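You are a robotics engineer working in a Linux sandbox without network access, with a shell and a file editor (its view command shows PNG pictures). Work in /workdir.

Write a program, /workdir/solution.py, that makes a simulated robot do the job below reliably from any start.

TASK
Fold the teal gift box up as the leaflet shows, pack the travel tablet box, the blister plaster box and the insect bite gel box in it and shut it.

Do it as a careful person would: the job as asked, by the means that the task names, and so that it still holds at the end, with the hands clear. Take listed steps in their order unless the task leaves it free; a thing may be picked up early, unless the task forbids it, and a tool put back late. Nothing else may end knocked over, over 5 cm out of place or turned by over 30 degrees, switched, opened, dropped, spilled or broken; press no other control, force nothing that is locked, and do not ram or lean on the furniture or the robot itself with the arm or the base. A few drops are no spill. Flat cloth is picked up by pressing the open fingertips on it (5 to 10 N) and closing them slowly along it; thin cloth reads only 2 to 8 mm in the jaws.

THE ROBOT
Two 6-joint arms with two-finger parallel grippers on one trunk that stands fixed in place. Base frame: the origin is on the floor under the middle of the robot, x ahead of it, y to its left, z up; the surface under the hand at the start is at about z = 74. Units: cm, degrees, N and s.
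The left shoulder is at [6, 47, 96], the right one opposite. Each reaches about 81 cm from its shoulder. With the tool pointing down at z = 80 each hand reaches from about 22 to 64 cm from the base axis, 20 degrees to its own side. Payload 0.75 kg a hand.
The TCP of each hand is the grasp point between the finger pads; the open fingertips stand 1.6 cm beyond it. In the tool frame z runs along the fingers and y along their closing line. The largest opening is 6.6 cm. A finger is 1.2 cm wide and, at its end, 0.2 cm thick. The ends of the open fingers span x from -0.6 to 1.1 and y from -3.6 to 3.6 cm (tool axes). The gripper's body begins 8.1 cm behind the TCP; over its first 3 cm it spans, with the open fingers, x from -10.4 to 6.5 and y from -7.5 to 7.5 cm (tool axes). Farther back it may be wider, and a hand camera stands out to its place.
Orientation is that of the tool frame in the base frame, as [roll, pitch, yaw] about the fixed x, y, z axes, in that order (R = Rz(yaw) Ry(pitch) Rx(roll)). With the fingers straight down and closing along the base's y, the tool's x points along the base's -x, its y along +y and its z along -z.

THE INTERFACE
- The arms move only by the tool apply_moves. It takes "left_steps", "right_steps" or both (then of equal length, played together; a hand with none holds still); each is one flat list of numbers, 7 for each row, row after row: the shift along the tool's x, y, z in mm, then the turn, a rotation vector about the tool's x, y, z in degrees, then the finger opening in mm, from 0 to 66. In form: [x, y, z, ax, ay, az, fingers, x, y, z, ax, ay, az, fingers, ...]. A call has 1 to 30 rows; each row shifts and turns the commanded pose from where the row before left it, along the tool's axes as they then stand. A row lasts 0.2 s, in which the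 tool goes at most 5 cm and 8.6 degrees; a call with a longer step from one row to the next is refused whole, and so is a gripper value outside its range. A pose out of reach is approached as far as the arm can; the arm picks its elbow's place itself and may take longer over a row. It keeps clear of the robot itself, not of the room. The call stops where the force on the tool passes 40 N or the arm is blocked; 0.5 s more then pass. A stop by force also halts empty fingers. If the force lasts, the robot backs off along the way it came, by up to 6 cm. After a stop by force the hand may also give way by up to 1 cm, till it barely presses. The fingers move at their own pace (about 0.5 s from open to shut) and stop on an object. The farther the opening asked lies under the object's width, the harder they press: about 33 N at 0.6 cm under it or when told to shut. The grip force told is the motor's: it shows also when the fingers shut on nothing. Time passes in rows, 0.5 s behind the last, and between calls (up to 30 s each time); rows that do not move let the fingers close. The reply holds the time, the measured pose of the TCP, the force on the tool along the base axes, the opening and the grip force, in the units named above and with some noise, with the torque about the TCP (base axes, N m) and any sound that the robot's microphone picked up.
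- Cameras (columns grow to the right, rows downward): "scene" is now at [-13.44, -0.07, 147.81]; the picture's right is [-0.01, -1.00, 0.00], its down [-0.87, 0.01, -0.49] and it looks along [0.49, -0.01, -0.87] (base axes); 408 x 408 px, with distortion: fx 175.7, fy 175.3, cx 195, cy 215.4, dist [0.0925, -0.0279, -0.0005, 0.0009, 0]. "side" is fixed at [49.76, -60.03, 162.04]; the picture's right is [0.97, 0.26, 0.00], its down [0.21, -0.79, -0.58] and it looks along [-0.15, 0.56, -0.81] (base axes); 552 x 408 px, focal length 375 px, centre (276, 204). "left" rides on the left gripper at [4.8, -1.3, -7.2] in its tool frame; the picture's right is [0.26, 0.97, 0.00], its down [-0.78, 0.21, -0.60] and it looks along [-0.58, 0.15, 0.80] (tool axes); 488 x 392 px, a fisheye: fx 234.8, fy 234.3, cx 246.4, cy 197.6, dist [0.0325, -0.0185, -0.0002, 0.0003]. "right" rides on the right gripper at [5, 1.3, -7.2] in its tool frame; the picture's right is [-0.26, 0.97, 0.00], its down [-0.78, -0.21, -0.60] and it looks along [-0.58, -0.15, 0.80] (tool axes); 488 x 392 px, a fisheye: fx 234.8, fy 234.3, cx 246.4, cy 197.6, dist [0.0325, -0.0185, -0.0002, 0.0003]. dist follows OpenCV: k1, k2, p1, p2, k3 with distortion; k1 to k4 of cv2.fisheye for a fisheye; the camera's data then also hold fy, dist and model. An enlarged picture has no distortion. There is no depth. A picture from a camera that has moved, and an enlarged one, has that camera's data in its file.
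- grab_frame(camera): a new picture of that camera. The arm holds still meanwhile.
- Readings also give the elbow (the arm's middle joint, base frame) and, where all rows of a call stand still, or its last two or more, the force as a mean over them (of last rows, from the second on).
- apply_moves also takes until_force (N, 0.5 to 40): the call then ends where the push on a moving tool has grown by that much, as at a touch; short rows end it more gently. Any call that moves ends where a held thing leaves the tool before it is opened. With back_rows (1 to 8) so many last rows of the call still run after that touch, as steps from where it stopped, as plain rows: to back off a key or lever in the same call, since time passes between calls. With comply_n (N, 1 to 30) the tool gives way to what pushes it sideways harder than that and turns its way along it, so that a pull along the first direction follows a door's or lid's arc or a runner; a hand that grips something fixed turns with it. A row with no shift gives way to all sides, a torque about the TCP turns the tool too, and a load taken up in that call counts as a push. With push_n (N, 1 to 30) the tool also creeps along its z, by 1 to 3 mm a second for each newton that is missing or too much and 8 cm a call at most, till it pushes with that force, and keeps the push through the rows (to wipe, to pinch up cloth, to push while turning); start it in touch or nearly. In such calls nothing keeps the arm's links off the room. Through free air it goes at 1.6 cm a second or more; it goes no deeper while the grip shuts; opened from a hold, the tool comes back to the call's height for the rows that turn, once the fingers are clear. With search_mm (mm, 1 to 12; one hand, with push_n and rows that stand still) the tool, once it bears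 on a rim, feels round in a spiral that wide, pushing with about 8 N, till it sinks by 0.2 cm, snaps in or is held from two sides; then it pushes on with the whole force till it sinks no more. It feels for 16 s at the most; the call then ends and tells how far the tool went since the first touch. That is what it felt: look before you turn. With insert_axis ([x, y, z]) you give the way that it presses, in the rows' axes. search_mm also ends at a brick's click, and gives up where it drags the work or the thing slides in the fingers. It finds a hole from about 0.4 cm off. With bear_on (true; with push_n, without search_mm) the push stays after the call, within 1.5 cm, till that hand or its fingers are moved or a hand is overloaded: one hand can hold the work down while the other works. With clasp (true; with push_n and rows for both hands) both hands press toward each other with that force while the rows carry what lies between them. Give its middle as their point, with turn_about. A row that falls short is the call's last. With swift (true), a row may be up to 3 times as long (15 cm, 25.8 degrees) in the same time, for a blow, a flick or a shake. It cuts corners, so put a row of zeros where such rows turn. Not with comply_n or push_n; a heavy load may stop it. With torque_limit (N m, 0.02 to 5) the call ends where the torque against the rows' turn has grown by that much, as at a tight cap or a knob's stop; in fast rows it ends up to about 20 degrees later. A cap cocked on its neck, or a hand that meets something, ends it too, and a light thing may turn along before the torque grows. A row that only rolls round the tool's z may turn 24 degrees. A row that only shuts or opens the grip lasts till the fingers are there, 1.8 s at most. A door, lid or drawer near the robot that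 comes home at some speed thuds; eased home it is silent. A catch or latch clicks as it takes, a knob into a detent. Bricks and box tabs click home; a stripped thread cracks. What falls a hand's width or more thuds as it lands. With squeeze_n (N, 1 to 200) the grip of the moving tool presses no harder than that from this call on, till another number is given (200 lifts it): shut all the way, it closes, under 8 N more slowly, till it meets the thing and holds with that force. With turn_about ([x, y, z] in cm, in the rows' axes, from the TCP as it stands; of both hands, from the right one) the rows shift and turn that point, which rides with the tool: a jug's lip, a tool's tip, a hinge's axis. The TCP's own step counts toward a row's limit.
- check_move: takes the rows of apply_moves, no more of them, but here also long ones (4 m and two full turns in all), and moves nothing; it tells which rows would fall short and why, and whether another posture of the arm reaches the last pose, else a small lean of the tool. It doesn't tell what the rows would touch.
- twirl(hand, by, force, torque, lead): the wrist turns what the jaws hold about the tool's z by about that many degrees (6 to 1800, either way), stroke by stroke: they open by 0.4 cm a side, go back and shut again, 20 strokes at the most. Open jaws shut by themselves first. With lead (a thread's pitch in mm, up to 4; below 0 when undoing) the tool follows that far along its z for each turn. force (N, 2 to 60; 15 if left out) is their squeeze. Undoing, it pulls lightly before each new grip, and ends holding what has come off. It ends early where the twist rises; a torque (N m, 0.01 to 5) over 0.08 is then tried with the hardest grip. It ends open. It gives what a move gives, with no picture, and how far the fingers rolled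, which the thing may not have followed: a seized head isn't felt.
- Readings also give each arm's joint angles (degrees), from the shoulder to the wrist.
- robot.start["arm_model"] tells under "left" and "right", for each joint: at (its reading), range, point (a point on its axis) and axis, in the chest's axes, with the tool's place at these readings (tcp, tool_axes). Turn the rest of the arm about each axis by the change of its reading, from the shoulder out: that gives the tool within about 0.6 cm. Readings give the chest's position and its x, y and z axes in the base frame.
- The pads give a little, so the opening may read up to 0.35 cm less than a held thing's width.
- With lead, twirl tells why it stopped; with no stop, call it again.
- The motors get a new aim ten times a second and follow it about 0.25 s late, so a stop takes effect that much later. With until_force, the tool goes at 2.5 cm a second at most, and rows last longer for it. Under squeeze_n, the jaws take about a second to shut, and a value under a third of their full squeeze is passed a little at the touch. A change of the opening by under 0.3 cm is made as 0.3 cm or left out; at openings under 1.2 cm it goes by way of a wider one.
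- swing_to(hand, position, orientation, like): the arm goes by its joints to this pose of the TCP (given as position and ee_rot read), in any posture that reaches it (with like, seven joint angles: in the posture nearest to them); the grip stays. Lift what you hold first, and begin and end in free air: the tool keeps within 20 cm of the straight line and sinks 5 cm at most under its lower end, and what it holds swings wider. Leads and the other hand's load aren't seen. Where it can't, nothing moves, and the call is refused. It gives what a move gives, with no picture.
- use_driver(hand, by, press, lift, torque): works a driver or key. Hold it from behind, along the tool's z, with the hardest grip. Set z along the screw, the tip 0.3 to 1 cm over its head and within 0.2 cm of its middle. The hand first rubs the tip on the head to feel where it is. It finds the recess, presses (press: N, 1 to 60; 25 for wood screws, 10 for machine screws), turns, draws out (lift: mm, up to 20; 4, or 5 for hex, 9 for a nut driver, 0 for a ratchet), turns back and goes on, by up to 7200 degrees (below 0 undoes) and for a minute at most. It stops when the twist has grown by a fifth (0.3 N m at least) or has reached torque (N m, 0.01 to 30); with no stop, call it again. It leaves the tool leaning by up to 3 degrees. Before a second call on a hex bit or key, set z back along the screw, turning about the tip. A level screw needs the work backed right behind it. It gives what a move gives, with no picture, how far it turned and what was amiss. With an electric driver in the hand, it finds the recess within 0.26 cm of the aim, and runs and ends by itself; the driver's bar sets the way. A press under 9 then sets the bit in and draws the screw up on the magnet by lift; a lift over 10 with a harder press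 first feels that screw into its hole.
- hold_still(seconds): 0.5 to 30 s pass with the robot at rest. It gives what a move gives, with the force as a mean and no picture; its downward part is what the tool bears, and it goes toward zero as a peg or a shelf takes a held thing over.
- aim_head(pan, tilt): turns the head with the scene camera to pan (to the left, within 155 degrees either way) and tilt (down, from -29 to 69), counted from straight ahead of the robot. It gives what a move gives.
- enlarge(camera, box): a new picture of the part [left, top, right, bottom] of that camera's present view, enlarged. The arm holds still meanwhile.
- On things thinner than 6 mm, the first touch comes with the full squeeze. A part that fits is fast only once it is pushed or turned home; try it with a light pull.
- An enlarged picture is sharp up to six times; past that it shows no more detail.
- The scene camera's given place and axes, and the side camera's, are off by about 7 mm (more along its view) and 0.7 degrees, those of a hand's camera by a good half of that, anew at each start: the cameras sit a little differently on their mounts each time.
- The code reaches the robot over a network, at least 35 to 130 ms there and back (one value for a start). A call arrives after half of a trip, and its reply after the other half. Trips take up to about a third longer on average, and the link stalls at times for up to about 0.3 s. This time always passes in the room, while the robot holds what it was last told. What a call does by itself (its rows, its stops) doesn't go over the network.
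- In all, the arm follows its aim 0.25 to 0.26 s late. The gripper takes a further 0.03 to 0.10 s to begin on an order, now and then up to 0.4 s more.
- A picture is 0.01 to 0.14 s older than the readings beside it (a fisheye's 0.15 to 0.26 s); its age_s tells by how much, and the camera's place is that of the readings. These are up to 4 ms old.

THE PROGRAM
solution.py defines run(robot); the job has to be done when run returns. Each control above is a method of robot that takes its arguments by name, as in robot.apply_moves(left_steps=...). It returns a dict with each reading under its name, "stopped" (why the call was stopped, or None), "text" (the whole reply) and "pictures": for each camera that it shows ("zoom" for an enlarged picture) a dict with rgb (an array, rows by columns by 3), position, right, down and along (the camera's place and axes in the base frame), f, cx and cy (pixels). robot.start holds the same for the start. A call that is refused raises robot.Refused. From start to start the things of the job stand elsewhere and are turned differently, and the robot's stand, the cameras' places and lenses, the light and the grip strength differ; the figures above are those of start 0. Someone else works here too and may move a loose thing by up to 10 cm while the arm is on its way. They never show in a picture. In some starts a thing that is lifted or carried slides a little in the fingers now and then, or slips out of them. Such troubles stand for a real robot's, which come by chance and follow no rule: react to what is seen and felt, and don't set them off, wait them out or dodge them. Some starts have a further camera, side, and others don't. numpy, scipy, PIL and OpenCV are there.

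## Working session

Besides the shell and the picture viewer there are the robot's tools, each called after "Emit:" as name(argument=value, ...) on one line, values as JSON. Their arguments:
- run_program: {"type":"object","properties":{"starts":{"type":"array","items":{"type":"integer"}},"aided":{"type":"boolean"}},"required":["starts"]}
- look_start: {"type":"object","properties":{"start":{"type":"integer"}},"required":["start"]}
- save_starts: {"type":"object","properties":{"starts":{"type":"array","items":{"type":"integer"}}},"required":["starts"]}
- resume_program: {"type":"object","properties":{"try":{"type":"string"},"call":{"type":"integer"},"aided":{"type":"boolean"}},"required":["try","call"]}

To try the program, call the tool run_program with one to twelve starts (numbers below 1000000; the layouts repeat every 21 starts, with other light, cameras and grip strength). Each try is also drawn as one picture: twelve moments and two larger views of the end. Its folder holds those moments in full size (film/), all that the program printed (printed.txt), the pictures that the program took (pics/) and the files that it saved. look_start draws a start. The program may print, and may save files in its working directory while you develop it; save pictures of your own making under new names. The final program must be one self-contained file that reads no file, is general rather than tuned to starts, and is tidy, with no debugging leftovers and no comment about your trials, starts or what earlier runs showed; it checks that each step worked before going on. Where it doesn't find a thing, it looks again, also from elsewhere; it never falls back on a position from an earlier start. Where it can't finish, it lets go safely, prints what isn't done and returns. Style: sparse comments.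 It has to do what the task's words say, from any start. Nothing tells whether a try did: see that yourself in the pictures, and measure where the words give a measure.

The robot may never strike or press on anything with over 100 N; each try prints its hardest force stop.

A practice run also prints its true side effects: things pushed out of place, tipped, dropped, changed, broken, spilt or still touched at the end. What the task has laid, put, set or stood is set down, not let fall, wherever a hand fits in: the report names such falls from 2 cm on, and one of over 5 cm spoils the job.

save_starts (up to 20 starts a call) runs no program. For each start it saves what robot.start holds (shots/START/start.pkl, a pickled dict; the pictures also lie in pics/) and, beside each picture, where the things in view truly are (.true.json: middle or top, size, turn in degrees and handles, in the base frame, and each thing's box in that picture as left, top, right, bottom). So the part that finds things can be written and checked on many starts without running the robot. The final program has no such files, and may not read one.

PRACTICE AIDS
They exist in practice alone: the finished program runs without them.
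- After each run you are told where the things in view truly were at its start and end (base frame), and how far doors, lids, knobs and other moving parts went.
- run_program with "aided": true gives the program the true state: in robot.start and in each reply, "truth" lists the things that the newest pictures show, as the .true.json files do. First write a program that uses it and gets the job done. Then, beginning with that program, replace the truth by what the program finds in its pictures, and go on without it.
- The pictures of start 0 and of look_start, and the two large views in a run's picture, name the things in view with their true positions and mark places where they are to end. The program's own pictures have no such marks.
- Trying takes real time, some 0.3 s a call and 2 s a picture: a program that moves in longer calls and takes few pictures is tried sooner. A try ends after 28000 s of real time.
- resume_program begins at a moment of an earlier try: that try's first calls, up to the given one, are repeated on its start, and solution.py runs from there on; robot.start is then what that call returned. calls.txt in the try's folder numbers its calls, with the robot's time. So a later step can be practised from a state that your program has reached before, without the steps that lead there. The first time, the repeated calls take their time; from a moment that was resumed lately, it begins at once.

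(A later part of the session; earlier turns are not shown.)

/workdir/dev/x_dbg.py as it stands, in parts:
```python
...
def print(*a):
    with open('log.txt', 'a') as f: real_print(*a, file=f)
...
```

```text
truly, at the end (base frame, cm): teal gift box middle [41.7, 2.4, 74.1], turned 180.0 degrees; travel tablet box middle [37.3, 1.8, 75.2], turned 89.0 degrees; teal gift box inside top [41.7, 2.2, 74.3], turned 180.0 degrees; blister plaster box middle [46.9, 1.2, 75.1], turned -90.0 degrees; insect bite gel box middle [41.9, 1.7, 75.3], turned -90.0 degrees; teal gift box wall top middle [41.7, 9.7, 78.9], turned to 91.4 degrees (shut 90.0, open 0.0); teal gift box front wall middle [41.7, 10.0, 76.6], turned to 89.4 degrees (shut 90.0, open 0.0); teal gift box right front ear middle [36.0, 9.7, 76.6], turned to 89.6 degrees (shut 90.0, open 0.0); teal gift box inner wall middle [41.7, 9.3, 76.6], turned to 87.8 degrees (shut 90.0, open 0.0); teal gift box lid flap middle [41.7, 8.9, 77.0], turned to 86.9 degrees (shut 90.0, open 0.0); teal gift box left front ear middle [47.5, 9.7, 76.6], turned to 89.6 degrees (shut 90.0, open 0.0); teal gift box back wall middle [41.7, -5.4, 76.6], turned to 87.4 degrees (shut 90.0, open 0.0); teal gift box right back ear middle [35.8, -5.0, 76.5], turned to 89.4 degrees (shut 90.0, open 0.0); teal gift box left back ear middle [47.7, -5.0, 76.6], turned to 89.4 degrees (shut 90.0, open 0.0)
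truly, parts that move: teal gift box inner wall turns from 90 (shut) to 0 (open) degrees: 0 at the start, -0.1 to 109 on the way, 87.8 at the end; teal gift box right front ear turns from 90 (shut) to 0 (open) degrees: -0 at the start, -75.5 to 157.8 on the way, 89.6 at the end; teal gift box wall top turns from 90 (shut) to 0 (open) degrees: -0 at the start, -0.1 to 98 on the way, 91.4 at the end; teal gift box front wall turns from 90 (shut) to 0 (open) degrees: -0 at the start, -0.1 to 90.5 on the way, 89.4 at the end; teal gift box right back ear turns from 90 (shut) to 0 (open) degrees: 0 at the start, -75.5 to 168 on the way, 89.4 at the end; teal gift box right side turns from 90 (shut) to 0 (open) degrees: 0 at the start, 0 to 160.1 on the way, 90 at the end; teal gift box left front ear turns from 90 (shut) to 0 (open) degrees: -0 at the start, -68.5 to 165.6 on the way, 89.6 at the end; teal gift box right lid wing turns from 90 (shut) to 0 (open) degrees: 0 at the start, 0 to 172 on the way, 94 at the end
The gift box is folded, packed and shut.

start 6316: the program ran to its end; ended at 1126 s after 567 calls; force stops 0; side effects: none; picture: runs/104_start6316/film.png
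truly, at the start (base frame, cm): teal gift box middle [45.5, -2.2, 74.1], turned -179.0 degrees; travel tablet box middle [44.4, 32.6, 74.9], turned -141.0 degrees; teal gift box inside top [45.5, -2.3, 74.3], turned -179.0 degrees; blister plaster box middle [69.4, 16.2, 74.8], turned -66.0 degrees; insect bite gel box middle [60.0, -39.3, 75.0], turned -90.0 degrees; teal gift box inner wall middle [45.2, 13.3, 74.1], turned to 0.0 degrees (shut 90.0, open 0.0); teal gift box wall top middle [45.3, 10.6, 74.1], turned to -0.0 degrees (shut 90.0, open 0.0); teal gift box right front ear middle [34.3, 7.9, 74.1], turned to -0.0 degrees (shut 90.0, open 0.0); teal gift box front wall middle [45.3, 7.9, 74.1], turned to -0.0 degrees (shut 90.0, open 0.0); teal gift box right side middle [34.4, -2.4, 74.1], turned to -0.0 degrees (shut 90.0, open 0.0); teal gift box left front ear middle [56.4, 8.3, 74.1], turned to -0.0 degrees (shut 90.0, open 0.0); teal gift box right back ear middle [34.6, -12.4, 74.1], turned to 0.0 degrees (shut 90.0, open 0.0); teal gift box right lid wing middle [35.8, -22.3, 74.1], turned to 0.0 degrees (shut 90.0, open 0.0); teal gift box back wall middle [45.7, -12.2, 74.1], turned to -0.0 degrees (shut 90.0, open 0.0); teal gift box left side middle [56.6, -2.0, 74.1], turned to 0.0 degrees (shut 90.0, open 0.0); teal gift box lid middle [45.8, -21.8, 74.1], turned to 0.0 degrees (shut 90.0, open 0.0)
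truly, at the end (base frame, cm): teal gift box middle [44.3, 4.2, 74.1], turned 177.0 degrees; travel tablet box middle [39.6, 4.5, 75.2], turned 86.0 degrees; teal gift box inside top [44.3, 4.0, 74.3], turned 177.0 degrees; blister plaster box middle [48.4, 3.4, 75.1], turned -94.0 degrees; insect bite gel box middle [44.1, 3.9, 75.3], turned -94.0 degrees; face cream pot middle [52.7, 71.7, 110.9], turned -81.0 degrees; teal gift box wall top middle [44.7, 11.5, 79.0], turned to 90.4 degrees (shut 90.0, open 0.0); teal gift box right front ear middle [39.1, 11.8, 76.5], turned to 89.6 degrees (shut 90.0, open 0.0); teal gift box front wall middle [44.8, 11.8, 76.6], turned to 89.4 degrees (shut 90.0, open 0.0); teal gift box inner wall middle [44.7, 11.1, 76.6], turned to 88.8 degrees (shut 90.0, open 0.0); teal gift box lid flap middle [44.7, 10.7, 77.0], turned to 87.0 degrees (shut 90.0, open 0.0); teal gift box left front ear middle [50.4, 11.2, 76.6], turned to 89.6 degrees (shut 90.0, open 0.0); teal gift box right side middle [35.7, 4.7, 76.6], turned to 91.0 degrees (shut 90.0, open 0.0); teal gift box right lid wing middle [36.2, 4.2, 77.1], turned to 94.4 degrees (shut 90.0, open 0.0); teal gift box lid middle [44.3, 3.5, 78.9], turned to 92.6 degrees (shut 90.0, open 0.0)
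truly, parts that move: teal gift box inner wall turns from 90 (shut) to 0 (open) degrees: 0 at the start, 0 to 110.1 on the way, 88.8 at the end; teal gift box wall top turns from 90 (shut) to 0 (open) degrees: -0 at the start, -0 to 98.2 on the way, 90.4 at the end; teal gift box right front ear turns from 90 (shut) to 0 (open) degrees: -0 at the start, -72.7 to 170.9 on the way, 89.6 at the end; teal gift box front wall turns from 90 (shut) to 0 (open) degrees: -0 at the start, -0.1 to 90.6 on the way, 89.4 at the end; teal gift box right side turns from 90 (shut) to 0 (open) degrees: -0 at the start, -0 to 159.3 on the way, 91 at the end; teal gift box left front ear turns from 90 (shut) to 0 (open) degrees: -0 at the start, -72.6 to 162.2 on the way, 89.6 at the end; teal gift box right back ear turns from 90 (shut) to 0 (open) degrees: 0 at the start, -72.6 to 161.7 on the way, 89.5 at the end; teal gift box right lid wing turns from 90 (shut) to 0 (open) degrees: 0 at the start, 0 to 172 on the way, 94.4 at the end
The gift box is folded, packed and shut.

start 6317: the program ran to its end; ended at 1194 s after 590 calls; force stops 0; side effects: none; picture: runs/104_start6317/film.png
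truly, at the start (base frame, cm): teal gift box middle [48.2, -14.9, 74.1], turned 10.0 degrees; travel tablet box middle [39.7, 25.9, 74.9], turned 83.0 degrees; teal gift box inside top [48.2, -14.7, 74.3], turned 10.0 degrees; blister plaster box middle [50.1, 24.6, 74.8], turned 20.0 degrees; insect bite gel box middle [57.8, -40.2, 75.0], turned 109.0 degrees; teal gift box left lid wing middle [34.9, 3.1, 74.1], turned to 0.0 degrees (shut 90.0, open 0.0); teal gift box lid flap middle [43.3, 13.4, 74.1], turned to 0.0 degrees (shut 90.0, open 0.0); teal gift box lid middle [44.8, 4.5, 74.1], turned to 0.0 degrees (shut 90.0, open 0.0); teal gift box left back ear middle [35.6, -6.9, 74.1], turned to 0.0 degrees (shut 90.0, open 0.0); teal gift box back wall middle [46.5, -4.9, 74.1], turned to -0.0 degrees (shut 90.0, open 0.0); teal gift box right lid wing middle [54.7, 6.5, 74.1], turned to 0.0 degrees (shut 90.0, open 0.0); teal gift box left side middle [37.3, -16.7, 74.1], turned to 0.0 degrees (shut 90.0, open 0.0); teal gift box left front ear middle [39.1, -26.8, 74.1], turned to -0.0 degrees (shut 90.0, open 0.0); teal gift box right back ear middle [57.4, -3.1, 74.1], turned to 0.0 degrees (shut 90.0, open 0.0); teal gift box front wall middle [49.9, -24.8, 74.1], turned to -0.0 degrees (shut 90.0, open 0.0); teal gift box wall top middle [50.4, -27.5, 74.1], turned to -0.0 degrees (shut 90.0, open 0.0)
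truly, at the end (base frame, cm): teal gift box middle [42.1, -3.7, 74.1], turned 2.0 degrees; travel tablet box middle [37.4, -3.5, 75.2], turned 91.0 degrees; teal gift box inside top [42.1, -3.6, 74.3], turned 2.0 degrees; blister plaster box middle [46.7, -3.5, 75.1], turned -88.0 degrees; insect bite gel box middle [42.1, -3.3, 75.3], turned -88.0 degrees; face cream pot middle [42.7, 76.7, 110.9], turned -81.0 degrees; teal gift box wall top middle [42.3, -11.1, 78.9], turned to 91.3 degrees (shut 90.0, open 0.0); teal gift box left front ear middle [36.5, -11.2, 76.6], turned to 89.6 degrees (shut 90.0, open 0.0); teal gift box front wall middle [42.3, -11.4, 76.6], turned to 89.4 degrees (shut 90.0, open 0.0); teal gift box inner wall middle [42.3, -10.7, 76.6], turned to 87.9 degrees (shut 90.0, open 0.0); teal gift box lid flap middle [42.3, -10.3, 77.0], turned to 87.0 degrees (shut 90.0, open 0.0); teal gift box right front ear middle [47.9, -10.9, 76.5], turned to 89.6 degrees (shut 90.0, open 0.0); teal gift box back wall middle [41.9, 4.0, 76.6], turned to 87.4 degrees (shut 90.0, open 0.0); teal gift box left back ear middle [35.9, 3.4, 76.6], turned to 89.4 degrees (shut 90.0, open 0.0); teal gift box left side middle [33.4, -4.0, 76.6], turned to 89.3 degrees (shut 90.0, open 0.0); teal gift box left lid wing middle [34.0, -3.6, 77.1], turned to 94.6 degrees (shut 90.0, open 0.0)
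truly, parts that move: teal gift box left lid wing turns from 90 (shut) to 0 (open) degrees: 0 at the start, 0 to 172 on the way, 94.6 at the end; teal gift box lid flap turns from 90 (shut) to 0 (open) degrees: 0 at the start, -23.3 to 104.3 on the way, 87 at the end; teal gift box lid turns from 90 (shut) to 0 (open) degrees: 0 at the start, -12.7 to 92.6 on the way, 92.6 at the end; teal gift box left back ear turns from 90 (shut) to 0 (open) degrees: 0 at the start, -35.1 to 165.7 on the way, 89.4 at the end; teal gift box back wall turns from 90 (shut) to 0 (open) degrees: -0 at the start, -0 to 90.5 on the way, 87.4 at the end; teal gift box right lid wing turns from 90 (shut) to 0 (open) degrees: 0 at the start, -0.1 to 172 on the way, 94.8 at the end; teal gift box left side turns from 90 (shut) to 0 (open) degrees: 0 at the start, 0 to 148.8 on the way, 89.3 at the end; teal gift box left front ear turns from 90 (shut) to 0 (open) degrees: -0 at the start, -35.1 to 167 on the way, 89.6 at the end
The gift box is folded, packed and shut.

start 6319: the program ran to its end; ended at 1115 s after 542 calls; force stops 0; side effects: none; picture: runs/104_start6319/film.png
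truly, at the start (base frame, cm): teal gift box middle [39.5, 0.3, 74.1], turned -151.0 degrees; travel tablet box middle [40.7, 24.6, 74.9], turned -54.0 degrees; teal gift box inside top [39.6, 0.2, 74.3], turned -151.0 degrees; blister plaster box middle [55.4, 32.5, 74.8], turned 143.0 degrees; insect bite gel box middle [51.2, -42.7, 75.0], turned -169.0 degrees; teal gift box left front ear middle [44.1, 14.7, 74.1], turned to -0.0 degrees (shut 90.0, open 0.0); teal gift box inner wall middle [31.9, 13.8, 74.1], turned to 0.0 degrees (shut 90.0, open 0.0); teal gift box wall top middle [33.2, 11.5, 74.1], turned to -0.0 degrees (shut 90.0, open 0.0); teal gift box front wall middle [34.6, 9.1, 74.1], turned to -0.0 degrees (shut 90.0, open 0.0); teal gift box right back ear middle [34.8, -13.9, 74.1], turned to 0.0 degrees (shut 90.0, open 0.0); teal gift box right side middle [29.9, -5.1, 74.1], turned to 0.0 degrees (shut 90.0, open 0.0); teal gift box left side middle [49.2, 5.7, 74.1], turned to 0.0 degrees (shut 90.0, open 0.0); teal gift box back wall middle [44.5, -8.5, 74.1], turned to -0.0 degrees (shut 90.0, open 0.0); teal gift box right lid wing middle [40.6, -22.0, 74.1], turned to 0.0 degrees (shut 90.0, open 0.0); teal gift box lid middle [49.2, -16.8, 74.1], turned to 0.0 degrees (shut 90.0, open 0.0); teal gift box right front ear middle [24.9, 3.8, 74.1], turned to -0.0 degrees (shut 90.0, open 0.0)
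truly, at the end (base frame, cm): teal gift box middle [41.8, 2.5, 74.1], turned -180.0 degrees; travel tablet box middle [37.1, 1.6, 75.2], turned -90.0 degrees; teal gift box inside top [41.8, 2.3, 74.3], turned -180.0 degrees; blister plaster box middle [46.5, 1.3, 75.1], turned 90.0 degrees; insect bite gel box middle [41.7, 2.0, 75.3], turned -91.0 degrees; teal gift box wall top middle [41.8, 9.9, 78.9], turned to 91.0 degrees (shut 90.0, open 0.0); teal gift box right front ear middle [36.1, 9.8, 76.5], turned to 89.6 degrees (shut 90.0, open 0.0); teal gift box front wall middle [41.8, 10.2, 76.6], turned to 89.4 degrees (shut 90.0, open 0.0); teal gift box inner wall middle [41.8, 9.5, 76.6], turned to 88.1 degrees (shut 90.0, open 0.0); teal gift box lid flap middle [41.8, 9.0, 77.0], turned to 86.9 degrees (shut 90.0, open 0.0); teal gift box left front ear middle [47.5, 9.8, 76.5], turned to 89.6 degrees (shut 90.0, open 0.0); zinc capsule box middle [41.9, -84.1, 111.0], turned -90.0 degrees; camomile tea box middle [42.5, -84.5, 84.0], turned -90.0 degrees; teal gift box back wall middle [41.8, -5.3, 76.6], turned to 87.4 degrees (shut 90.0, open 0.0); teal gift box right back ear middle [35.9, -4.8, 76.5], turned to 89.5 degrees (shut 90.0, open 0.0)
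truly, parts that move: teal gift box left front ear turns from 90 (shut) to 0 (open) degrees: -0 at the start, -75.3 to 163 on the way, 89.6 at the end; teal gift box inner wall turns from 90 (shut) to 0 (open) degrees: 0 at the start, 0 to 112.2 on the way, 88.1 at the end; teal gift box wall top turns from 90 (shut) to 0 (open) degrees: -0 at the start, -0.1 to 97.9 on the way, 91 at the end; teal gift box front wall turns from 90 (shut) to 0 (open) degrees: -0 at the start, -0.1 to 90.5 on the way, 89.4 at the end; teal gift box right back ear turns from 90 (shut) to 0 (open) degrees: 0 at the start, -72 to 165.7 on the way, 89.5 at the end; teal gift box right side turns from 90 (shut) to 0 (open) degrees: 0 at the start, 0 to 159.1 on the way, 91 at the end; teal gift box left side turns from 90 (shut) to 0 (open) degrees: 0 at the start, 0 to 160 on the way, 91.5 at the end; teal gift box back wall turns from 90 (shut) to 0 (open) degrees: -0 at the start, -0 to 90.6 on the way, 87.4 at the end
The gift box is folded, packed and shut.
```

```bash
cd /workdir && cat > dev/picks.py <<'E'
import sys
for r in sys.argv[1:]:
    L=[l.split() for l in open(f'/workdir/runs/{r}/calls.txt')]
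    print(r)
    for i,l in enumerate(L):
        if l[3]=='grab_frame' and float(l[1])>70:
            j=next(k for k in range(i+1,len(L)) if L[k][3]!='apply_moves')
            if j-i>7: print('  ',l[1],' '.join('%.1f'%(float(L[k][1])-float(L[k-1][1])) for k in range(i+1,j)))
E
python3 dev/picks.py 103_start5047 103_start5092
```

```text
103_start5047
   71.7 1.5 1.0 0.9 1.2 1.7 1.2 1.1 1.3 2.1 2.2 1.6 1.0 1.0 0.9 2.3 2.1 2.0 3.3
   124.5 1.6 1.0 0.9 1.0 1.5 1.2 1.3 1.3 1.6 3.4 1.1 1.0 1.6 1.8 2.1 2.0 3.3
   178.2 1.6 0.9 0.9 1.8 1.2 1.1 1.1 1.3 1.6 4.5 1.4 1.7 2.2 1.9 3.4
   918.2 1.6 0.9 1.0 0.9 1.6 1.2 1.2 1.4 2.3 1.0 4.5 1.6 1.5 4.6
   949.6 1.6 1.0 0.9 0.9 1.6 1.9 1.2 1.1 1.2 1.5 2.4 3.3
   972.8 1.6 0.9 1.0 0.9 1.6 1.7 1.2 1.2 2.0 4.6 1.5 1.5 0.9 1.0 1.7 2.2 2.5 1.4 4.5
   1012.0 1.6 0.9 1.0 0.9 1.7 1.3 1.4 1.1 2.6 0.9 4.6 1.5 1.6 4.6
   1042.8 1.6 1.0 0.9 1.0 1.5 2.0 1.3 2.2 4.9 1.6 2.9 1.0 0.9 2.1 2.1 2.6 1.3 4.6
   1131.0 1.6 1.0 0.9 1.0 1.5 1.8 1.3 1.2 3.0 5.5 1.0 2.4 1.1 1.0 0.9 1.8 2.1 2.8 1.3 5.3
103_start5092
   81.7 1.7 1.0 1.1 1.0 1.6 1.2 1.3 1.2 1.2 1.7 2.4 4.6
   107.8 1.8 1.1 1.6 2.2 1.3 1.6 4.6 1.3 1.1 1.0 1.1 1.8 2.3 2.0 3.4
   141.3 2.5 1.7 1.2 1.2 1.2 1.7 2.2 1.2 1.0 1.0 1.1 1.8 2.2 2.1 3.4
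   921.5 1.7 1.0 1.6 1.4 1.3 1.2 3.1 5.2 2.5 1.1 1.0 1.0 1.9 2.2 2.6 1.5 5.2
   963.1 1.8 1.1 1.0 1.0 1.6 1.9 1.2 3.0 4.6 2.5 1.0 1.0 1.0 1.8 2.3 2.6 1.5 5.2
   1076.0 1.7 1.0 1.0 1.1 1.6 1.3 1.2 1.3 2.0 6.6 1.0 1.7 1.0 1.0 1.2 1.8 2.3 2.6 1.4 4.6
```

```bash
cd /workdir && ls runs | tail -15 && cat runs/104_start6310/printed.txt && cat runs/104_start6310/calls.txt | tail -40 && ls runs/104_start6310 runs/104_start6310/pics | head -80
```

```text
102_start5098
103_start5047
103_start5092
104_start6300
104_start6302
104_start6304
104_start6306
104_start6307
104_start6309
104_start6310
104_start6312
104_start6314
104_start6316
104_start6317
104_start6319
Trouble in measuring the left arm: a pose is out of reach of the left arm
Trouble in measuring the left arm: a pose is out of reach of the left arm
Trouble in measuring the left arm: a pose is out of reach of the left arm
Trouble in measuring the left arm: a pose is out of reach of the left arm
Trouble in measuring the left arm: a pose is out of reach of the left arm
Gave up at: measuring the left arm. Not done: finding the blank, clearing the work place, centring the blank, folding the sides, folding the ears, folding the front wall, folding the back wall, bending the wings and the flap, packing the cartons, shutting the lid.
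1 1.8 s swing_to
2 3.2 s swing_to
3 3.3 s grab_frame
4 3.7 s enlarge
5 9.1 s apply_moves
6 10.1 s apply_moves
7 10.9 s swing_to
8 11.0 s grab_frame
9 12.7 s apply_moves
10 14.2 s apply_moves
11 19.2 s apply_moves
12 24.7 s apply_moves
13 25.7 s apply_moves
14 25.9 s grab_frame
15 27.6 s apply_moves
16 29.0 s apply_moves
17 34.0 s apply_moves
18 39.3 s apply_moves
19 39.4 s grab_frame
20 41.1 s apply_moves
21 42.5 s apply_moves
22 47.5 s apply_moves
23 52.8 s apply_moves
24 52.9 s grab_frame
25 54.6 s apply_moves
26 56.0 s apply_moves
27 61.1 s apply_moves
28 66.3 s apply_moves
29 66.5 s grab_frame
30 68.2 s apply_moves
31 69.6 s apply_moves
32 74.6 s apply_moves
runs/104_start6310:
calls.txt
film
film.png
pics
printed.txt
solution.py

runs/104_start6310/pics:
000_left.json
000_left.png
000_right.json
000_right.png
000_scene.json
000_scene.png
000_side.json
000_side.png
003_scene.json
003_scene.png
004_zoom.json
004_zoom.png
009_left.json
009_left.png
018_left.json
018_left.png
025_left.json
025_left.png
032_left.json
032_left.png
039_left.json
039_left.png
```

```bash
cd /workdir && wc -l dev/*.py solution.py && cat dev/c_eyes.py
```

```text
    63 dev/a_base.py
    38 dev/an1.py
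    29 dev/an2.py
    37 dev/an3.py
    18 dev/an4.py
    12 dev/an5.py
    16 dev/an6.py
    16 dev/an7.py
    14 dev/an8.py
   288 dev/b_arm.py
     3 dev/build.py
    75 dev/c_box.py
   185 dev/c_eyes.py
    52 dev/c_find.py
   209 dev/c_fit.py
   143 dev/c_see.py
    24 dev/cast.py
   539 dev/d_fold.py
    25 dev/d_job0.py
   103 dev/d_pack.py
    54 dev/e1.py
     2 dev/e2.py
   278 dev/e_job.py
    11 dev/ed.py
    38 dev/exp1.py
    16 dev/f_run.py
     8 dev/fake.py
    56 dev/fit0.py
    16 dev/h1.py
    12 dev/h2.py
    34 dev/h3.py
     6 dev/h4.py
    10 dev/h5.py
    10 dev/h6.py
    29 dev/h7.py
    67 dev/harness.py
    30 dev/kin.py
     2 dev/lib.py
    21 dev/lint.py
     9 dev/lk.py
     7 dev/mont.py
     6 dev/off.py
     7 dev/p_tmp.py
     8 dev/picks.py
     6 dev/release.py
     9 dev/t1.py
    13 dev/t10.py
    14 dev/t11.py
    12 dev/t12.py
     7 dev/t13.py
    14 dev/t14.py
    21 dev/t15.py
    53 dev/t16.py
    14 dev/t17.py
    11 dev/t18.py
    13 dev/t19.py
    12 dev/t2.py
    33 dev/t20.py
    35 dev/t21.py
    12 dev/t22.py
    26 dev/t23.py
    13 dev/t24.py
    15 dev/t25.py
     8 dev/t3.py
    29 dev/t4.py
    15 dev/t5.py
    15 dev/t6.py
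    18 dev/t7.py
    12 dev/t8.py
    17 dev/t9.py
   101 dev/x_dbg.py
    60 dev/x_eyes.py
  1924 solution.py
  5158 total
# ---------------------------------------------------------------- looking

SURVEY = [(0, 10, 16, 0, 15, 0), (-6, 8, 10, 15, 0, -60), (2, 6, 9, 0, 35, -100), (2, 2, 10, 20, 40, -40),
          (-4, 0, 9, 10, 25, 50), (0, 8, 12, -5, 10, 90)]


def within_reach(arm, pose, margin):
    for _ in range(40):
        if arm.reaches(pose, margin):
            break
        pose = pose.moved(0.5 * unit((arm.shoulder - pose.tip) * [1, 1, 0]))
    return pose


class Eyes:
    """Finds the things and keeps track of them."""

    def view(self, camera):
        return View(self.rig.look(camera), self.gains[camera])

    def scene(self, points=None, margin=0):
        """A picture from the head, enlarged round those points, with the camera's mounting error taken out."""
        if points is None:
            view = self.whole = self.view('scene')
        else:
            uv = self.whole.project(np.vstack([points + margin * d for d in (X, -X, Y, -Y)]))
            size = min(self.whole.rgb.shape[:2])
            half = np.clip(np.ptp(uv, axis=0).max() / 2, size / 12, size / 2)
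            middle = np.clip((uv.min(0) + uv.max(0)) / 2, half, np.array(self.whole.rgb.shape[1::-1]) - half)
            view = View(self.rig.enlarge('scene', np.r_[middle - half, middle + half]), self.gains['scene'])
        view.p, view.R = view.p + self.head_shift, self.head_turn @ view.R
        return view

    def wrist(self, arm):
        view = self.view(arm.name)
        (cp, cR), (p, R) = camera_in_tool(view, arm.reading), arm.true.pose(arm.q)
        view.p, view.R = p + R @ (cp + arm.mount[:3]), R @ rot(arm.mount[3:]) @ cR
        return view

    def box_view(self):
        return self.scene(np.vstack([MESH.place(self.box)[0], self.box.at(0, -12, 0), self.box.at(0, 27, 9)]), 4)

    def look_over(self):
        """To the head the far side has the same outline upright as flat, so a hand first looks from above."""
        self.hover(self.back, self.side_crease(-1, 3, 15).pose((0, 12), 0, 6.6, 0), 12)
        view = self.wrist(self.back)
        points = grid(np.linspace(-11, -12.2, 6), np.linspace(-1.5, 4, 20), CARD)
        rgb = view.sample(view.rgb, points @ self.box.A.T + self.box.c)
        teal = is_teal(rgb)
        self.box = self.box.bent({FAR: 10 if teal.sum() > 0.5 * (teal | (rgb.max(-1) > 70)).sum() else 85})
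        self.park(self.back)
        self.look()

    def look_inside(self):
        """Measures from above the room between the packed cartons and beside them, where the lid's wings go."""
        self.look()
        self.hover(self.front, gripping(self.box.at(0, 1, 0), self.box.dir(0, -1, 0), 5, 0), 12)
        view = self.wrist(self.front)
        self.park(self.front)
        across, red = np.arange(-8, 8, 0.1), view.rgb[..., 0]
        points = grid(across, np.linspace(-5, 5.5, 24), 2.05) @ self.box.A.T + self.box.c
        tops = view.sample(red, points) > 0.55 * np.percentile(red, 90)
        edges = np.r_[-8.1, across[tops.mean(1) > 0.1], 8.1]
        widths, middles = np.diff(edges), (edges[1:] + edges[:-1]) / 2
        widest = np.argmax(widths - np.abs(middles))
        self.gap, self.gap_width = middles[widest], widths[widest]
        self.crowded = [side for side, width in ((-1, widths[0]), (1, widths[-1])) if width < 0.75]
        self.inside_seen(edges)

    def still_there(self, carton):
        """Whether a carton covers the place in the box where it was set down."""
        view = self.scene(carton.corners(), 9)
        spots = grid(*[np.linspace(-0.3, 0.3, 12)] * 2, 1.15) * carton.size
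        points = carton.c + spots @ np.array([carton.axis, np.cross(Z, carton.axis), Z])
        return np.mean(view.sample(view.rgb[..., 0], points) > 0.6 * self.table.colour[0]) > 0.72

    def look(self):
        """Finds the box anew, with the angles of the creases that are free to move."""
        for attempt in range(5):
            picture = Silhouette(self.box_view(), self.table)
            box = picture.fit(self.box, self.free)
            if picture.fault(box) > 0.005:
                other = picture.search(self.box, self.box.yaw + np.arange(-15, 16, 5), self.free)
                box = min(box, picture.fit(other, self.free), key=lambda b: picture.cost(b, self.box))
            self.seen(picture, box)
            if picture.fault(box) < 0.04 * (attempt + 1):
                moved, self.box = np.linalg.norm(box.c - self.box.c), box
                if moved < 4:
                    return
                continue
            if attempt:
                self.holder = None
                self.park(*self.rig.arms.values(), shift=vec(-3, 0, 3) * (attempt - 1))
            turns = np.arange(-180, 180, 5) if self.box.angles['front'] < 80 else np.arange(-40, 41, 5)
            self.box = Silhouette(self.scene(), self.table).search(self.box, self.box.yaw + turns, self.free)
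        raise Failed('finding the gift box')

    def confirm(self, limit=0.35):
        old = self.box
        self.look()
        if np.linalg.norm(old.c - self.box.c) > limit or abs(wrap(old.yaw - self.box.yaw)) > 4 * limit:
            raise Stopped('the box has moved')

    def overviews(self):
        """Pictures of the table from one place after another."""
        yield self.scene(), self.table.colour
        if 'side' in self.gains:
            yield self.view('side'), None
        for arm in self.rig.arms.values():
            for x, y in ((38, 38), (48, 28), (40, 10)):
                pose = Pose(vec(x, y * np.sign(arm.shoulder[1]), TABLE + 24), arm.park.R, 6.6)
                self.rig.travel((arm, within_reach(arm, pose, 3)))
                yield self.wrist(arm), None
            self.park(arm)

    def find(self, carton):
        def close_up():
            return fit_carton(self.scene(carton.corners(), 9), carton, carton.c, 16, self.table, self.table.colour)

        if carton.c is not None and close_up():
            return
        for view, colour in self.overviews():
            if fit_carton(view, carton, vec(50, 0), 80, self.table, colour):
                self.park(*self.rig.arms.values())
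                close_up()
                return
        raise Failed('finding the ' + carton.name)

    def confirm_carton(self, arm, carton, limit=2):
        """Finds a carton with the hand that hovers over it; returns how far it lies from where it was thought to."""
        old, view = carton.c, self.wrist(arm)
        if not (fit_carton(view, carton, old, 12, self.table) or trace_carton(view, carton)):
            raise Stopped('the %s is not seen under the hand' % carton.name)
        if np.linalg.norm(old - carton.c) > limit:
            raise Stopped('the %s has moved' % carton.name)
        return np.linalg.norm(old - carton.c)

    def survey(self, arm):
        """Pictures of the blank from that hand, each with the camera pose that it shows."""
        side, shots, tips = np.sign(arm.shoulder[1]), [], []
        for dx, dy, height, tilt_x, tilt_y, turn in SURVEY:
            down = vec(np.tan(np.radians(tilt_x)), -side * np.tan(np.radians(tilt_y)), -1)
            pose = Pose(self.box.at(0, 4, height) + [dx, side * (dy + 3), 0], tool_frame(down, rot(Z * turn * side) @ -X), 6.6)
            self.rig.travel((arm, within_reach(arm, pose, 3)))
            view = self.view(arm.name)
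            camera = camera_in_tool(view, arm.reading)
            tips += [(*ray, camera) for ray in fingertip_rays(view, arm.reading, arm.width)]
            found = fit_flat(view, self.box, 45, (1.5, 3))
            if found:
                shots.append((arm.q, camera, *found))
        self.park(arm)
        return shots, tips

    def setup(self):
        """Finds the table and the blank, and measures the errors of the arms and the head against the blank."""
        rig = self.rig
        self.gains = {camera: white_balance(View(picture)) for camera, picture in rig.last['pictures'].items()}
        self.table = Table(View(rig.last['pictures']['scene'], self.gains['scene']))
        for arm, end in zip(rig.arms.values(), self.table.ends[::-1]):
            y = np.sign(arm.shoulder[1]) * np.clip(abs(end) - 8, 33, 43)
            arm.park = Pose(vec(36, y, TABLE + 22), tool_frame(-Z, -X), 6.6)
            rig.swing(arm, arm.park)
        self.table = Table(self.scene())
        self.box = Silhouette(self.whole, self.table).search(Box((45, 0), 0), range(0, 360, 5))
        self.look()
        shots, tips = {}, {}
        for arm in rig.arms.values():
            def survey():
                shots[arm], tips[arm] = [], []
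                found = self.survey(arm)
                self.confirm()
                shots[arm], tips[arm] = found

            self.until(lambda: len(shots.get(arm, ())) >= 4, survey, 'measuring the %s arm' % arm.name, look=lambda: None)
        view = self.box_view()
        seen = Silhouette(view, self.table).fit(self.box, [])
        shift, turn = calibrate(shots, tips, seen.c)
        self.box = seen.placed(seen.c + shift, seen.yaw + turn)
        rough = self.box.c + rot(Z * turn) @ (view.p - seen.c), rot(Z * turn) @ view.R
        found = fit_flat(view, self.box, 30, (0.7, 0.6)) or rough
        self.head_shift, self.head_turn = found[0] - view.p, found[1] @ view.R.T
        self.table = Table(self.scene())
        self.front, self.back = list(rig.arms.values())[::self.box.flip]
        self.calibrated(shift, turn, shots, tips)
        self.look()
```

```bash
cd /workdir && cat dev/b_arm.py
```

```text
# ---------------------------------------------------------------- arms

JOINTS = [0, 1, 3, 4, 5, 6]
LOW = vec(-170, -100, 5, -170, -100, -170)
HIGH = vec(170, 69.5, 175, 170, 122, 170)
TIP = vec(0.55, 0, 1.6)
SAG = vec(0.2, 0.183, 0.18, 0.7, 0.4, 0.7)
FRICTION = vec(0.13, 0.5, 0.5, 0.22, 0.24, 0.2)
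LOAD_FRICTION = vec(0, 0.09, 0, 0, 0, 0)
MOST_FORCE = 33


class Chain:
    """Kinematics of one arm; err holds joint zeros (6), shoulder shift (3), tilt (2) and link lengths (3)."""

    def __init__(self, shoulder, err=np.zeros(14)):
        self.sign = -np.sign(shoulder[1])
        self.zero = err[:6]
        self.origin = shoulder + err[6:9]
        self.base = rot([err[9], err[10], 0])
        self.upper = vec(5.955, 0, 30 + err[11])
        self.fore, self.hand = 30 + err[12], 19.97 + err[13]

    def links(self, q):
        q = q + self.zero
        R, p, axes, points = self.base, self.origin, [], []
        for angle, axis, step in zip(q, [Z * self.sign, Y, Y, Z * self.sign, Y, Z * self.sign],
                                     [0 * Z, self.upper, 0 * Z, self.fore * Z, 0 * Z, self.hand * Z]):
            axes.append(R @ axis)
            points.append(p)
            R = R @ rot(axis * angle)
            p = p + R @ step
        return p, R, np.array(axes), np.array(points)

    def pose(self, q):
        return self.links(q)[:2]

    def joints(self, p, R, near=None):
        w = self.base.T @ (p - R[:, 2] * self.hand - self.origin)
        upper, reach = np.linalg.norm(self.upper), np.linalg.norm(w)
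        c = (reach ** 2 - upper ** 2 - self.fore ** 2) / (2 * upper * self.fore)
        if abs(c) > 1:
            return None
        bend, offset = np.degrees(np.arccos(c)), atan2(self.upper[0], self.upper[2])
        waist = atan2(w[1], w[0])
        lift = atan2(np.hypot(w[0], w[1]), w[2]) - atan2(self.fore * sin(bend), upper + self.fore * c) - offset
        M = (self.base @ rot(Z * waist) @ rot(Y * (lift + bend + offset))).T @ R
        q = vec(waist * self.sign, lift, bend + offset, atan2(M[1, 2], M[0, 2]) * self.sign,
                atan2(np.hypot(M[0, 2], M[1, 2]), M[2, 2]), atan2(M[2, 1], -M[2, 0]) * self.sign) - self.zero
        if near is not None:
            q = near + wrap(q - near)
        return q

    def load(self, q, force=(0, 0, 0)):
        """Joint torques (N m) from the arm's weight and from pressing with that force."""
        p, R, axes, P = self.links(q)
        masses = [(1, 0.79, P[1] + 0.68 * (P[2] - P[1])), (2, 0.73, P[2] + 0.62 * (P[4] - P[2])),
                  (4, 0.115, P[4] + 4.7 * R[:, 2]), (5, 0.6, p - 10 * R[:, 2] - 0.8 * R[:, 0])]
        torque = np.cross(axes, p + R @ TIP - P) @ np.asarray(force) * -0.01
        for link, mass, centre in masses:
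            torque[:link + 1] += (np.cross(axes, centre - P)[:, 2] * -0.0981 * mass)[:link + 1]
        return torque

    def felt(self, q, torque):
        """The size of the force that the robot reckons from those motor torques."""
        p, _, axes, P = self.links(q)
        J = np.hstack([np.cross(axes, p - P) / 100, axes])
        return np.linalg.norm(np.linalg.solve(J.T @ J + 1e-4 * np.eye(6), J.T @ torque)[:3])


class Pose:
    """The point midway between the fingertips, the tool's axes, the opening and the force to press with."""

    def __init__(self, tip, R, width, force=(0, 0, 0)):
        self.tip, self.R, self.width, self.force = np.asarray(tip, float), R, width, np.asarray(force, float)

    def moved(self, shift=(0, 0, 0), width=None, force=None):
        return Pose(self.tip + shift, self.R, self.width if width is None else width,
                    self.force if force is None else force)

    def blend(self, other, t):
        return Pose(self.tip + t * (other.tip - self.tip), self.R @ rot(t * rotvec(self.R.T @ other.R)),
                    self.width + t * (other.width - self.width), self.force + t * (other.force - self.force))


class Arm:
    """Turns true fingertip poses into commands that allow for the sag and friction of the joints."""

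    def __init__(self, name, start):
        self.name = name
        self.shoulder = np.array(start['arm_model'][name]['point'][1]) + np.round(start['chest position'])
        self.nominal = self.true = Chain(self.shoulder)
        self.mount = np.zeros(6)
        self.trim = {1: np.zeros(6), -1: np.zeros(6)}
        self.read(start)
        self.command = self.q.copy()
        self.aim = self.park = self.pose()

    def read(self, reply):
        n = self.name
        self.reading = (np.array(reply[n + '_position']),
                        Rotation.from_euler('xyz', reply[n + '_ee_rot'], degrees=True).as_matrix())
        self.q = np.array(reply[n + '_joint angles'])[JOINTS]
        fine = self.nominal.joints(*self.reading, near=self.q)
        if fine is not None and np.abs(fine - self.q).max() < 0.3:
            self.q = np.clip(fine, self.q - 0.05, self.q + 0.05)
        self.width, self.grip = reply[n + '_width'], reply[n + '_gripper_force']
        self.force = np.array(reply[n + '_contact_force'])

    def pose(self):
        p, R = self.true.pose(self.q)
        return Pose(p + R @ TIP, R, self.width)

    def solve(self, pose, near=None):
        return self.true.joints(pose.tip - pose.R @ TIP, pose.R, near)

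    def reaches(self, pose, margin=0.0):
        q = self.solve(pose)
        return q is not None and bool(np.all(q > LOW + margin) and np.all(q < HIGH - margin) and q[4] > 8)

    def commands(self, poses):
        """Joint commands for a run of poses, and the way in which each joint last moves."""
        at, out, way = self.q, [], np.zeros(6)
        for pose in poses:
            q = self.solve(pose, at)
            if q is None or np.any(q < LOW - 3) or np.any(q > HIGH + 3):
                raise Failed('a pose is out of reach of the %s arm' % self.name)
            torque = self.nominal.load(q, pose.force)
            way = np.where(np.abs(q - at) > 0.02, np.sign(q - at), way)
            band = FRICTION + LOAD_FRICTION * np.abs(torque)
            trim = np.where(way > 0, self.trim[1], np.where(way < 0, self.trim[-1], (self.trim[1] + self.trim[-1]) / 2))
            weight = self.nominal.load(q)
            effort = weight - torque + way * band / SAG
            effort *= min(1, MOST_FORCE / max(self.nominal.felt(q, effort), 1))
            out.append(np.clip(q + SAG * (effort - weight) + trim, LOW - 4, HIGH + vec(4, 0.4, 2, 4, 3, 4)))
            at = np.where(np.abs(q - at) > 0.02, q, at)
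        return out, way, q

    def row(self, before, after, width):
        (p, R), (p1, R1) = self.nominal.pose(before), self.nominal.pose(after)
        return vec(*(10 * R.T @ (p1 - p)), *rotvec(R.T @ R1), 10 * np.clip(width, 0, 6.6))

    def learn(self, way, wanted, before):
        for sign in (1, -1):
            moved = (way == sign) & (sign * (self.q - before) > 0.15)
            self.trim[sign] = np.clip(self.trim[sign] + 0.5 * moved * (wanted - self.q), -0.7, 0.7)


class Rig:
    """Both arms and the cameras."""

    def __init__(self, robot):
        self.robot = robot
        self.arms = {n: Arm(n, robot.start) for n in ('left', 'right')}
        self.last = robot.start
        self.heard = ''

    def call(self, control, **arguments):
        try:
            return self.take(getattr(self.robot, control)(**arguments))
        except self.robot.Refused as refusal:
            raise Failed(str(refusal))

    def take(self, reply):
        self.last = reply
        self.heard += ''.join(re.findall(r'heard: .*', reply['text']))
        for arm in self.arms.values():
            if arm.name + '_position' in reply:
                arm.read(reply)
        return reply

    def swing(self, arm, pose):
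        """Sets the commanded pose outright, whereas rows only add to it."""
        q = arm.solve(pose)
        q = q - SAG * arm.nominal.load(q)
        p, R = arm.nominal.pose(q)
        angles = Rotation.from_matrix(R).as_euler('xyz', degrees=True)
        self.call('swing_to', hand=arm.name, position=p.tolist(), orientation=angles.tolist(),
                  like=np.insert(q, 2, 0).tolist())
        arm.command, arm.aim, arm.trim = q, pose, {1: np.zeros(6), -1: np.zeros(6)}

    def move(self, paths, step=2.0, learn=False, **options):
        """Plays lists of poses (one list an arm, all of one length), at most `step` cm a row."""
        runs = {arm: [] for arm in paths}
        at = {arm: arm.aim for arm in paths}
        for goals in zip(*paths.values()):
            goals = dict(zip(paths, goals))
            size = max(max(np.linalg.norm(g.tip - at[a].tip), np.linalg.norm(rotvec(at[a].R.T @ g.R)) / 2.5,
                           np.linalg.norm(g.force - at[a].force) / 10)
                       for a, g in goals.items())
            count = max(1, int(np.ceil(size / step)))
            for arm, goal in goals.items():
                runs[arm] += [at[arm].blend(goal, (i + 1) / count) for i in range(count)]
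            at = goals
        if step > 0.6:
            for arm, run in runs.items():
                end, prior = run[-1], ([arm.aim] + run)[-2]
                run[-1:] = [prior.blend(end, t) for t in (0.7, 0.93, 1)]
        plans = {arm: arm.commands(run) for arm, run in runs.items()}
        before = {arm: arm.q for arm in paths}
        self.play({arm: [(q, p.width) for q, p in zip(plans[arm][0], runs[arm])] for arm in paths}, options)
        for arm, (_, way, wanted) in plans.items():
            arm.aim = at[arm]
            if learn:
                arm.learn(way, wanted, before[arm])

    def play(self, queue, options):
        """Sends joint commands as rows, halving those that are too long."""
        while any(queue.values()):
            rows, i = {arm: [] for arm in queue}, 0
            while i < min(30, len(next(iter(queue.values())))):
                last = {arm: todo[i - 1][0] if i else arm.command for arm, todo in queue.items()}
                row = {arm: arm.row(last[arm], *todo[i]) for arm, todo in queue.items()}
                if any(np.linalg.norm(r[:3]) > 48 or np.linalg.norm(r[3:6]) > 8.3 for r in row.values()):
                    for arm, todo in queue.items():
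                        todo.insert(i, ((last[arm] + todo[i][0]) / 2, todo[i][1]))
                    continue
                for arm in queue:
                    rows[arm] += row[arm].tolist()
                i += 1
            stopped = self.call('apply_moves', **{a.name + '_steps': r for a, r in rows.items()}, **options)['stopped']
            if stopped:
                self.recover(queue, stopped, i)
                continue
            for arm, todo in queue.items():
                arm.command = todo[i - 1][0]
                del todo[:i]

    def recover(self, queue, reason, sent):
        """A stop relaxes both arms: the idle one presses again, and a slip in the jaws does not end the move."""
        idle = {a: [(a.command, a.aim.width)] * 2 for a in self.arms.values() if a not in queue and a.aim.force.any()}
        for arm in self.arms.values():
            arm.command = arm.q - SAG * arm.nominal.load(arm.q) + (arm.trim[1] + arm.trim[-1]) / 2
        self.play(idle, {})
        row = re.search(r'row (\d+)', reason)
        for todo in queue.values():
            del todo[:min(int(row[1]) - 1 if row else sent, len(todo) - 1)]
        if 'left the tool' not in reason:
            for arm, todo in queue.items():
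                arm.aim = arm.pose().moved(width=todo[0][1])
            raise Stopped(reason)

    def travel(self, *goals):
        """Goes by the joints through free air to (arm, pose) goals."""
        paths = {}
        for arm, goal in goals:
            start, end = arm.solve(arm.aim, arm.q), arm.solve(goal)
            if end is None:
                raise Failed('a pose is out of reach of the %s arm' % arm.name)
            paths[arm] = []
            for t in np.linspace(0, 1, 7)[1:-1]:
                p, R = arm.true.pose((arm.q if start is None else start) * (1 - t) + end * t)
                pose = arm.aim.blend(goal, t)
                bent = Pose(p + R @ TIP, R, pose.width)
                bent = bent.moved(Z * max(0, pose.tip[2] - bent.tip[2]))
                paths[arm].append(bent if arm.reaches(bent) else Pose(p + R @ TIP, R, pose.width))
            paths[arm].append(goal)
        self.move(paths, 2.8, learn=True)
        for arm, goal in goals:
            if not self.settle(arm, 0.6, 1):
                travelled(arm, goal)
                self.swing(arm, goal)

    def go(self, arm, *poses, step=2.0, learn=False, **options):
        self.move({arm: list(poses)}, step, learn, **options)

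    def settle(self, arm, tolerance=0.12, tries=3):
        """Corrects what is left between aim and reading, for a hand in free air; tells whether that worked."""
        while np.linalg.norm(arm.pose().tip - arm.aim.tip) > tolerance:
            if not tries:
                return False
            self.go(arm, arm.aim, arm.aim, step=0.5, learn=True)
            tries -= 1
        return True

    def bear_down(self, arm, press):
        """Deepens the command of a hand that rests on something until it feels that much."""
        for _ in range(4):
            if arm.force[2] > press - 2 or np.linalg.norm(arm.force) > 29:
                break
            extra = arm.nominal.load(arm.q) - arm.nominal.load(arm.q, -1.2 * min(press - arm.force[2], 10) * Z)
            self.play({arm: [(arm.command + SAG * extra, arm.aim.width)] * 2}, {})

    def look(self, camera):
        return self.call('grab_frame', camera=camera)['pictures'][camera]

    def enlarge(self, camera, box):
        return self.call('enlarge', camera=camera, box=[int(x) for x in box])['pictures']['zoom']
```

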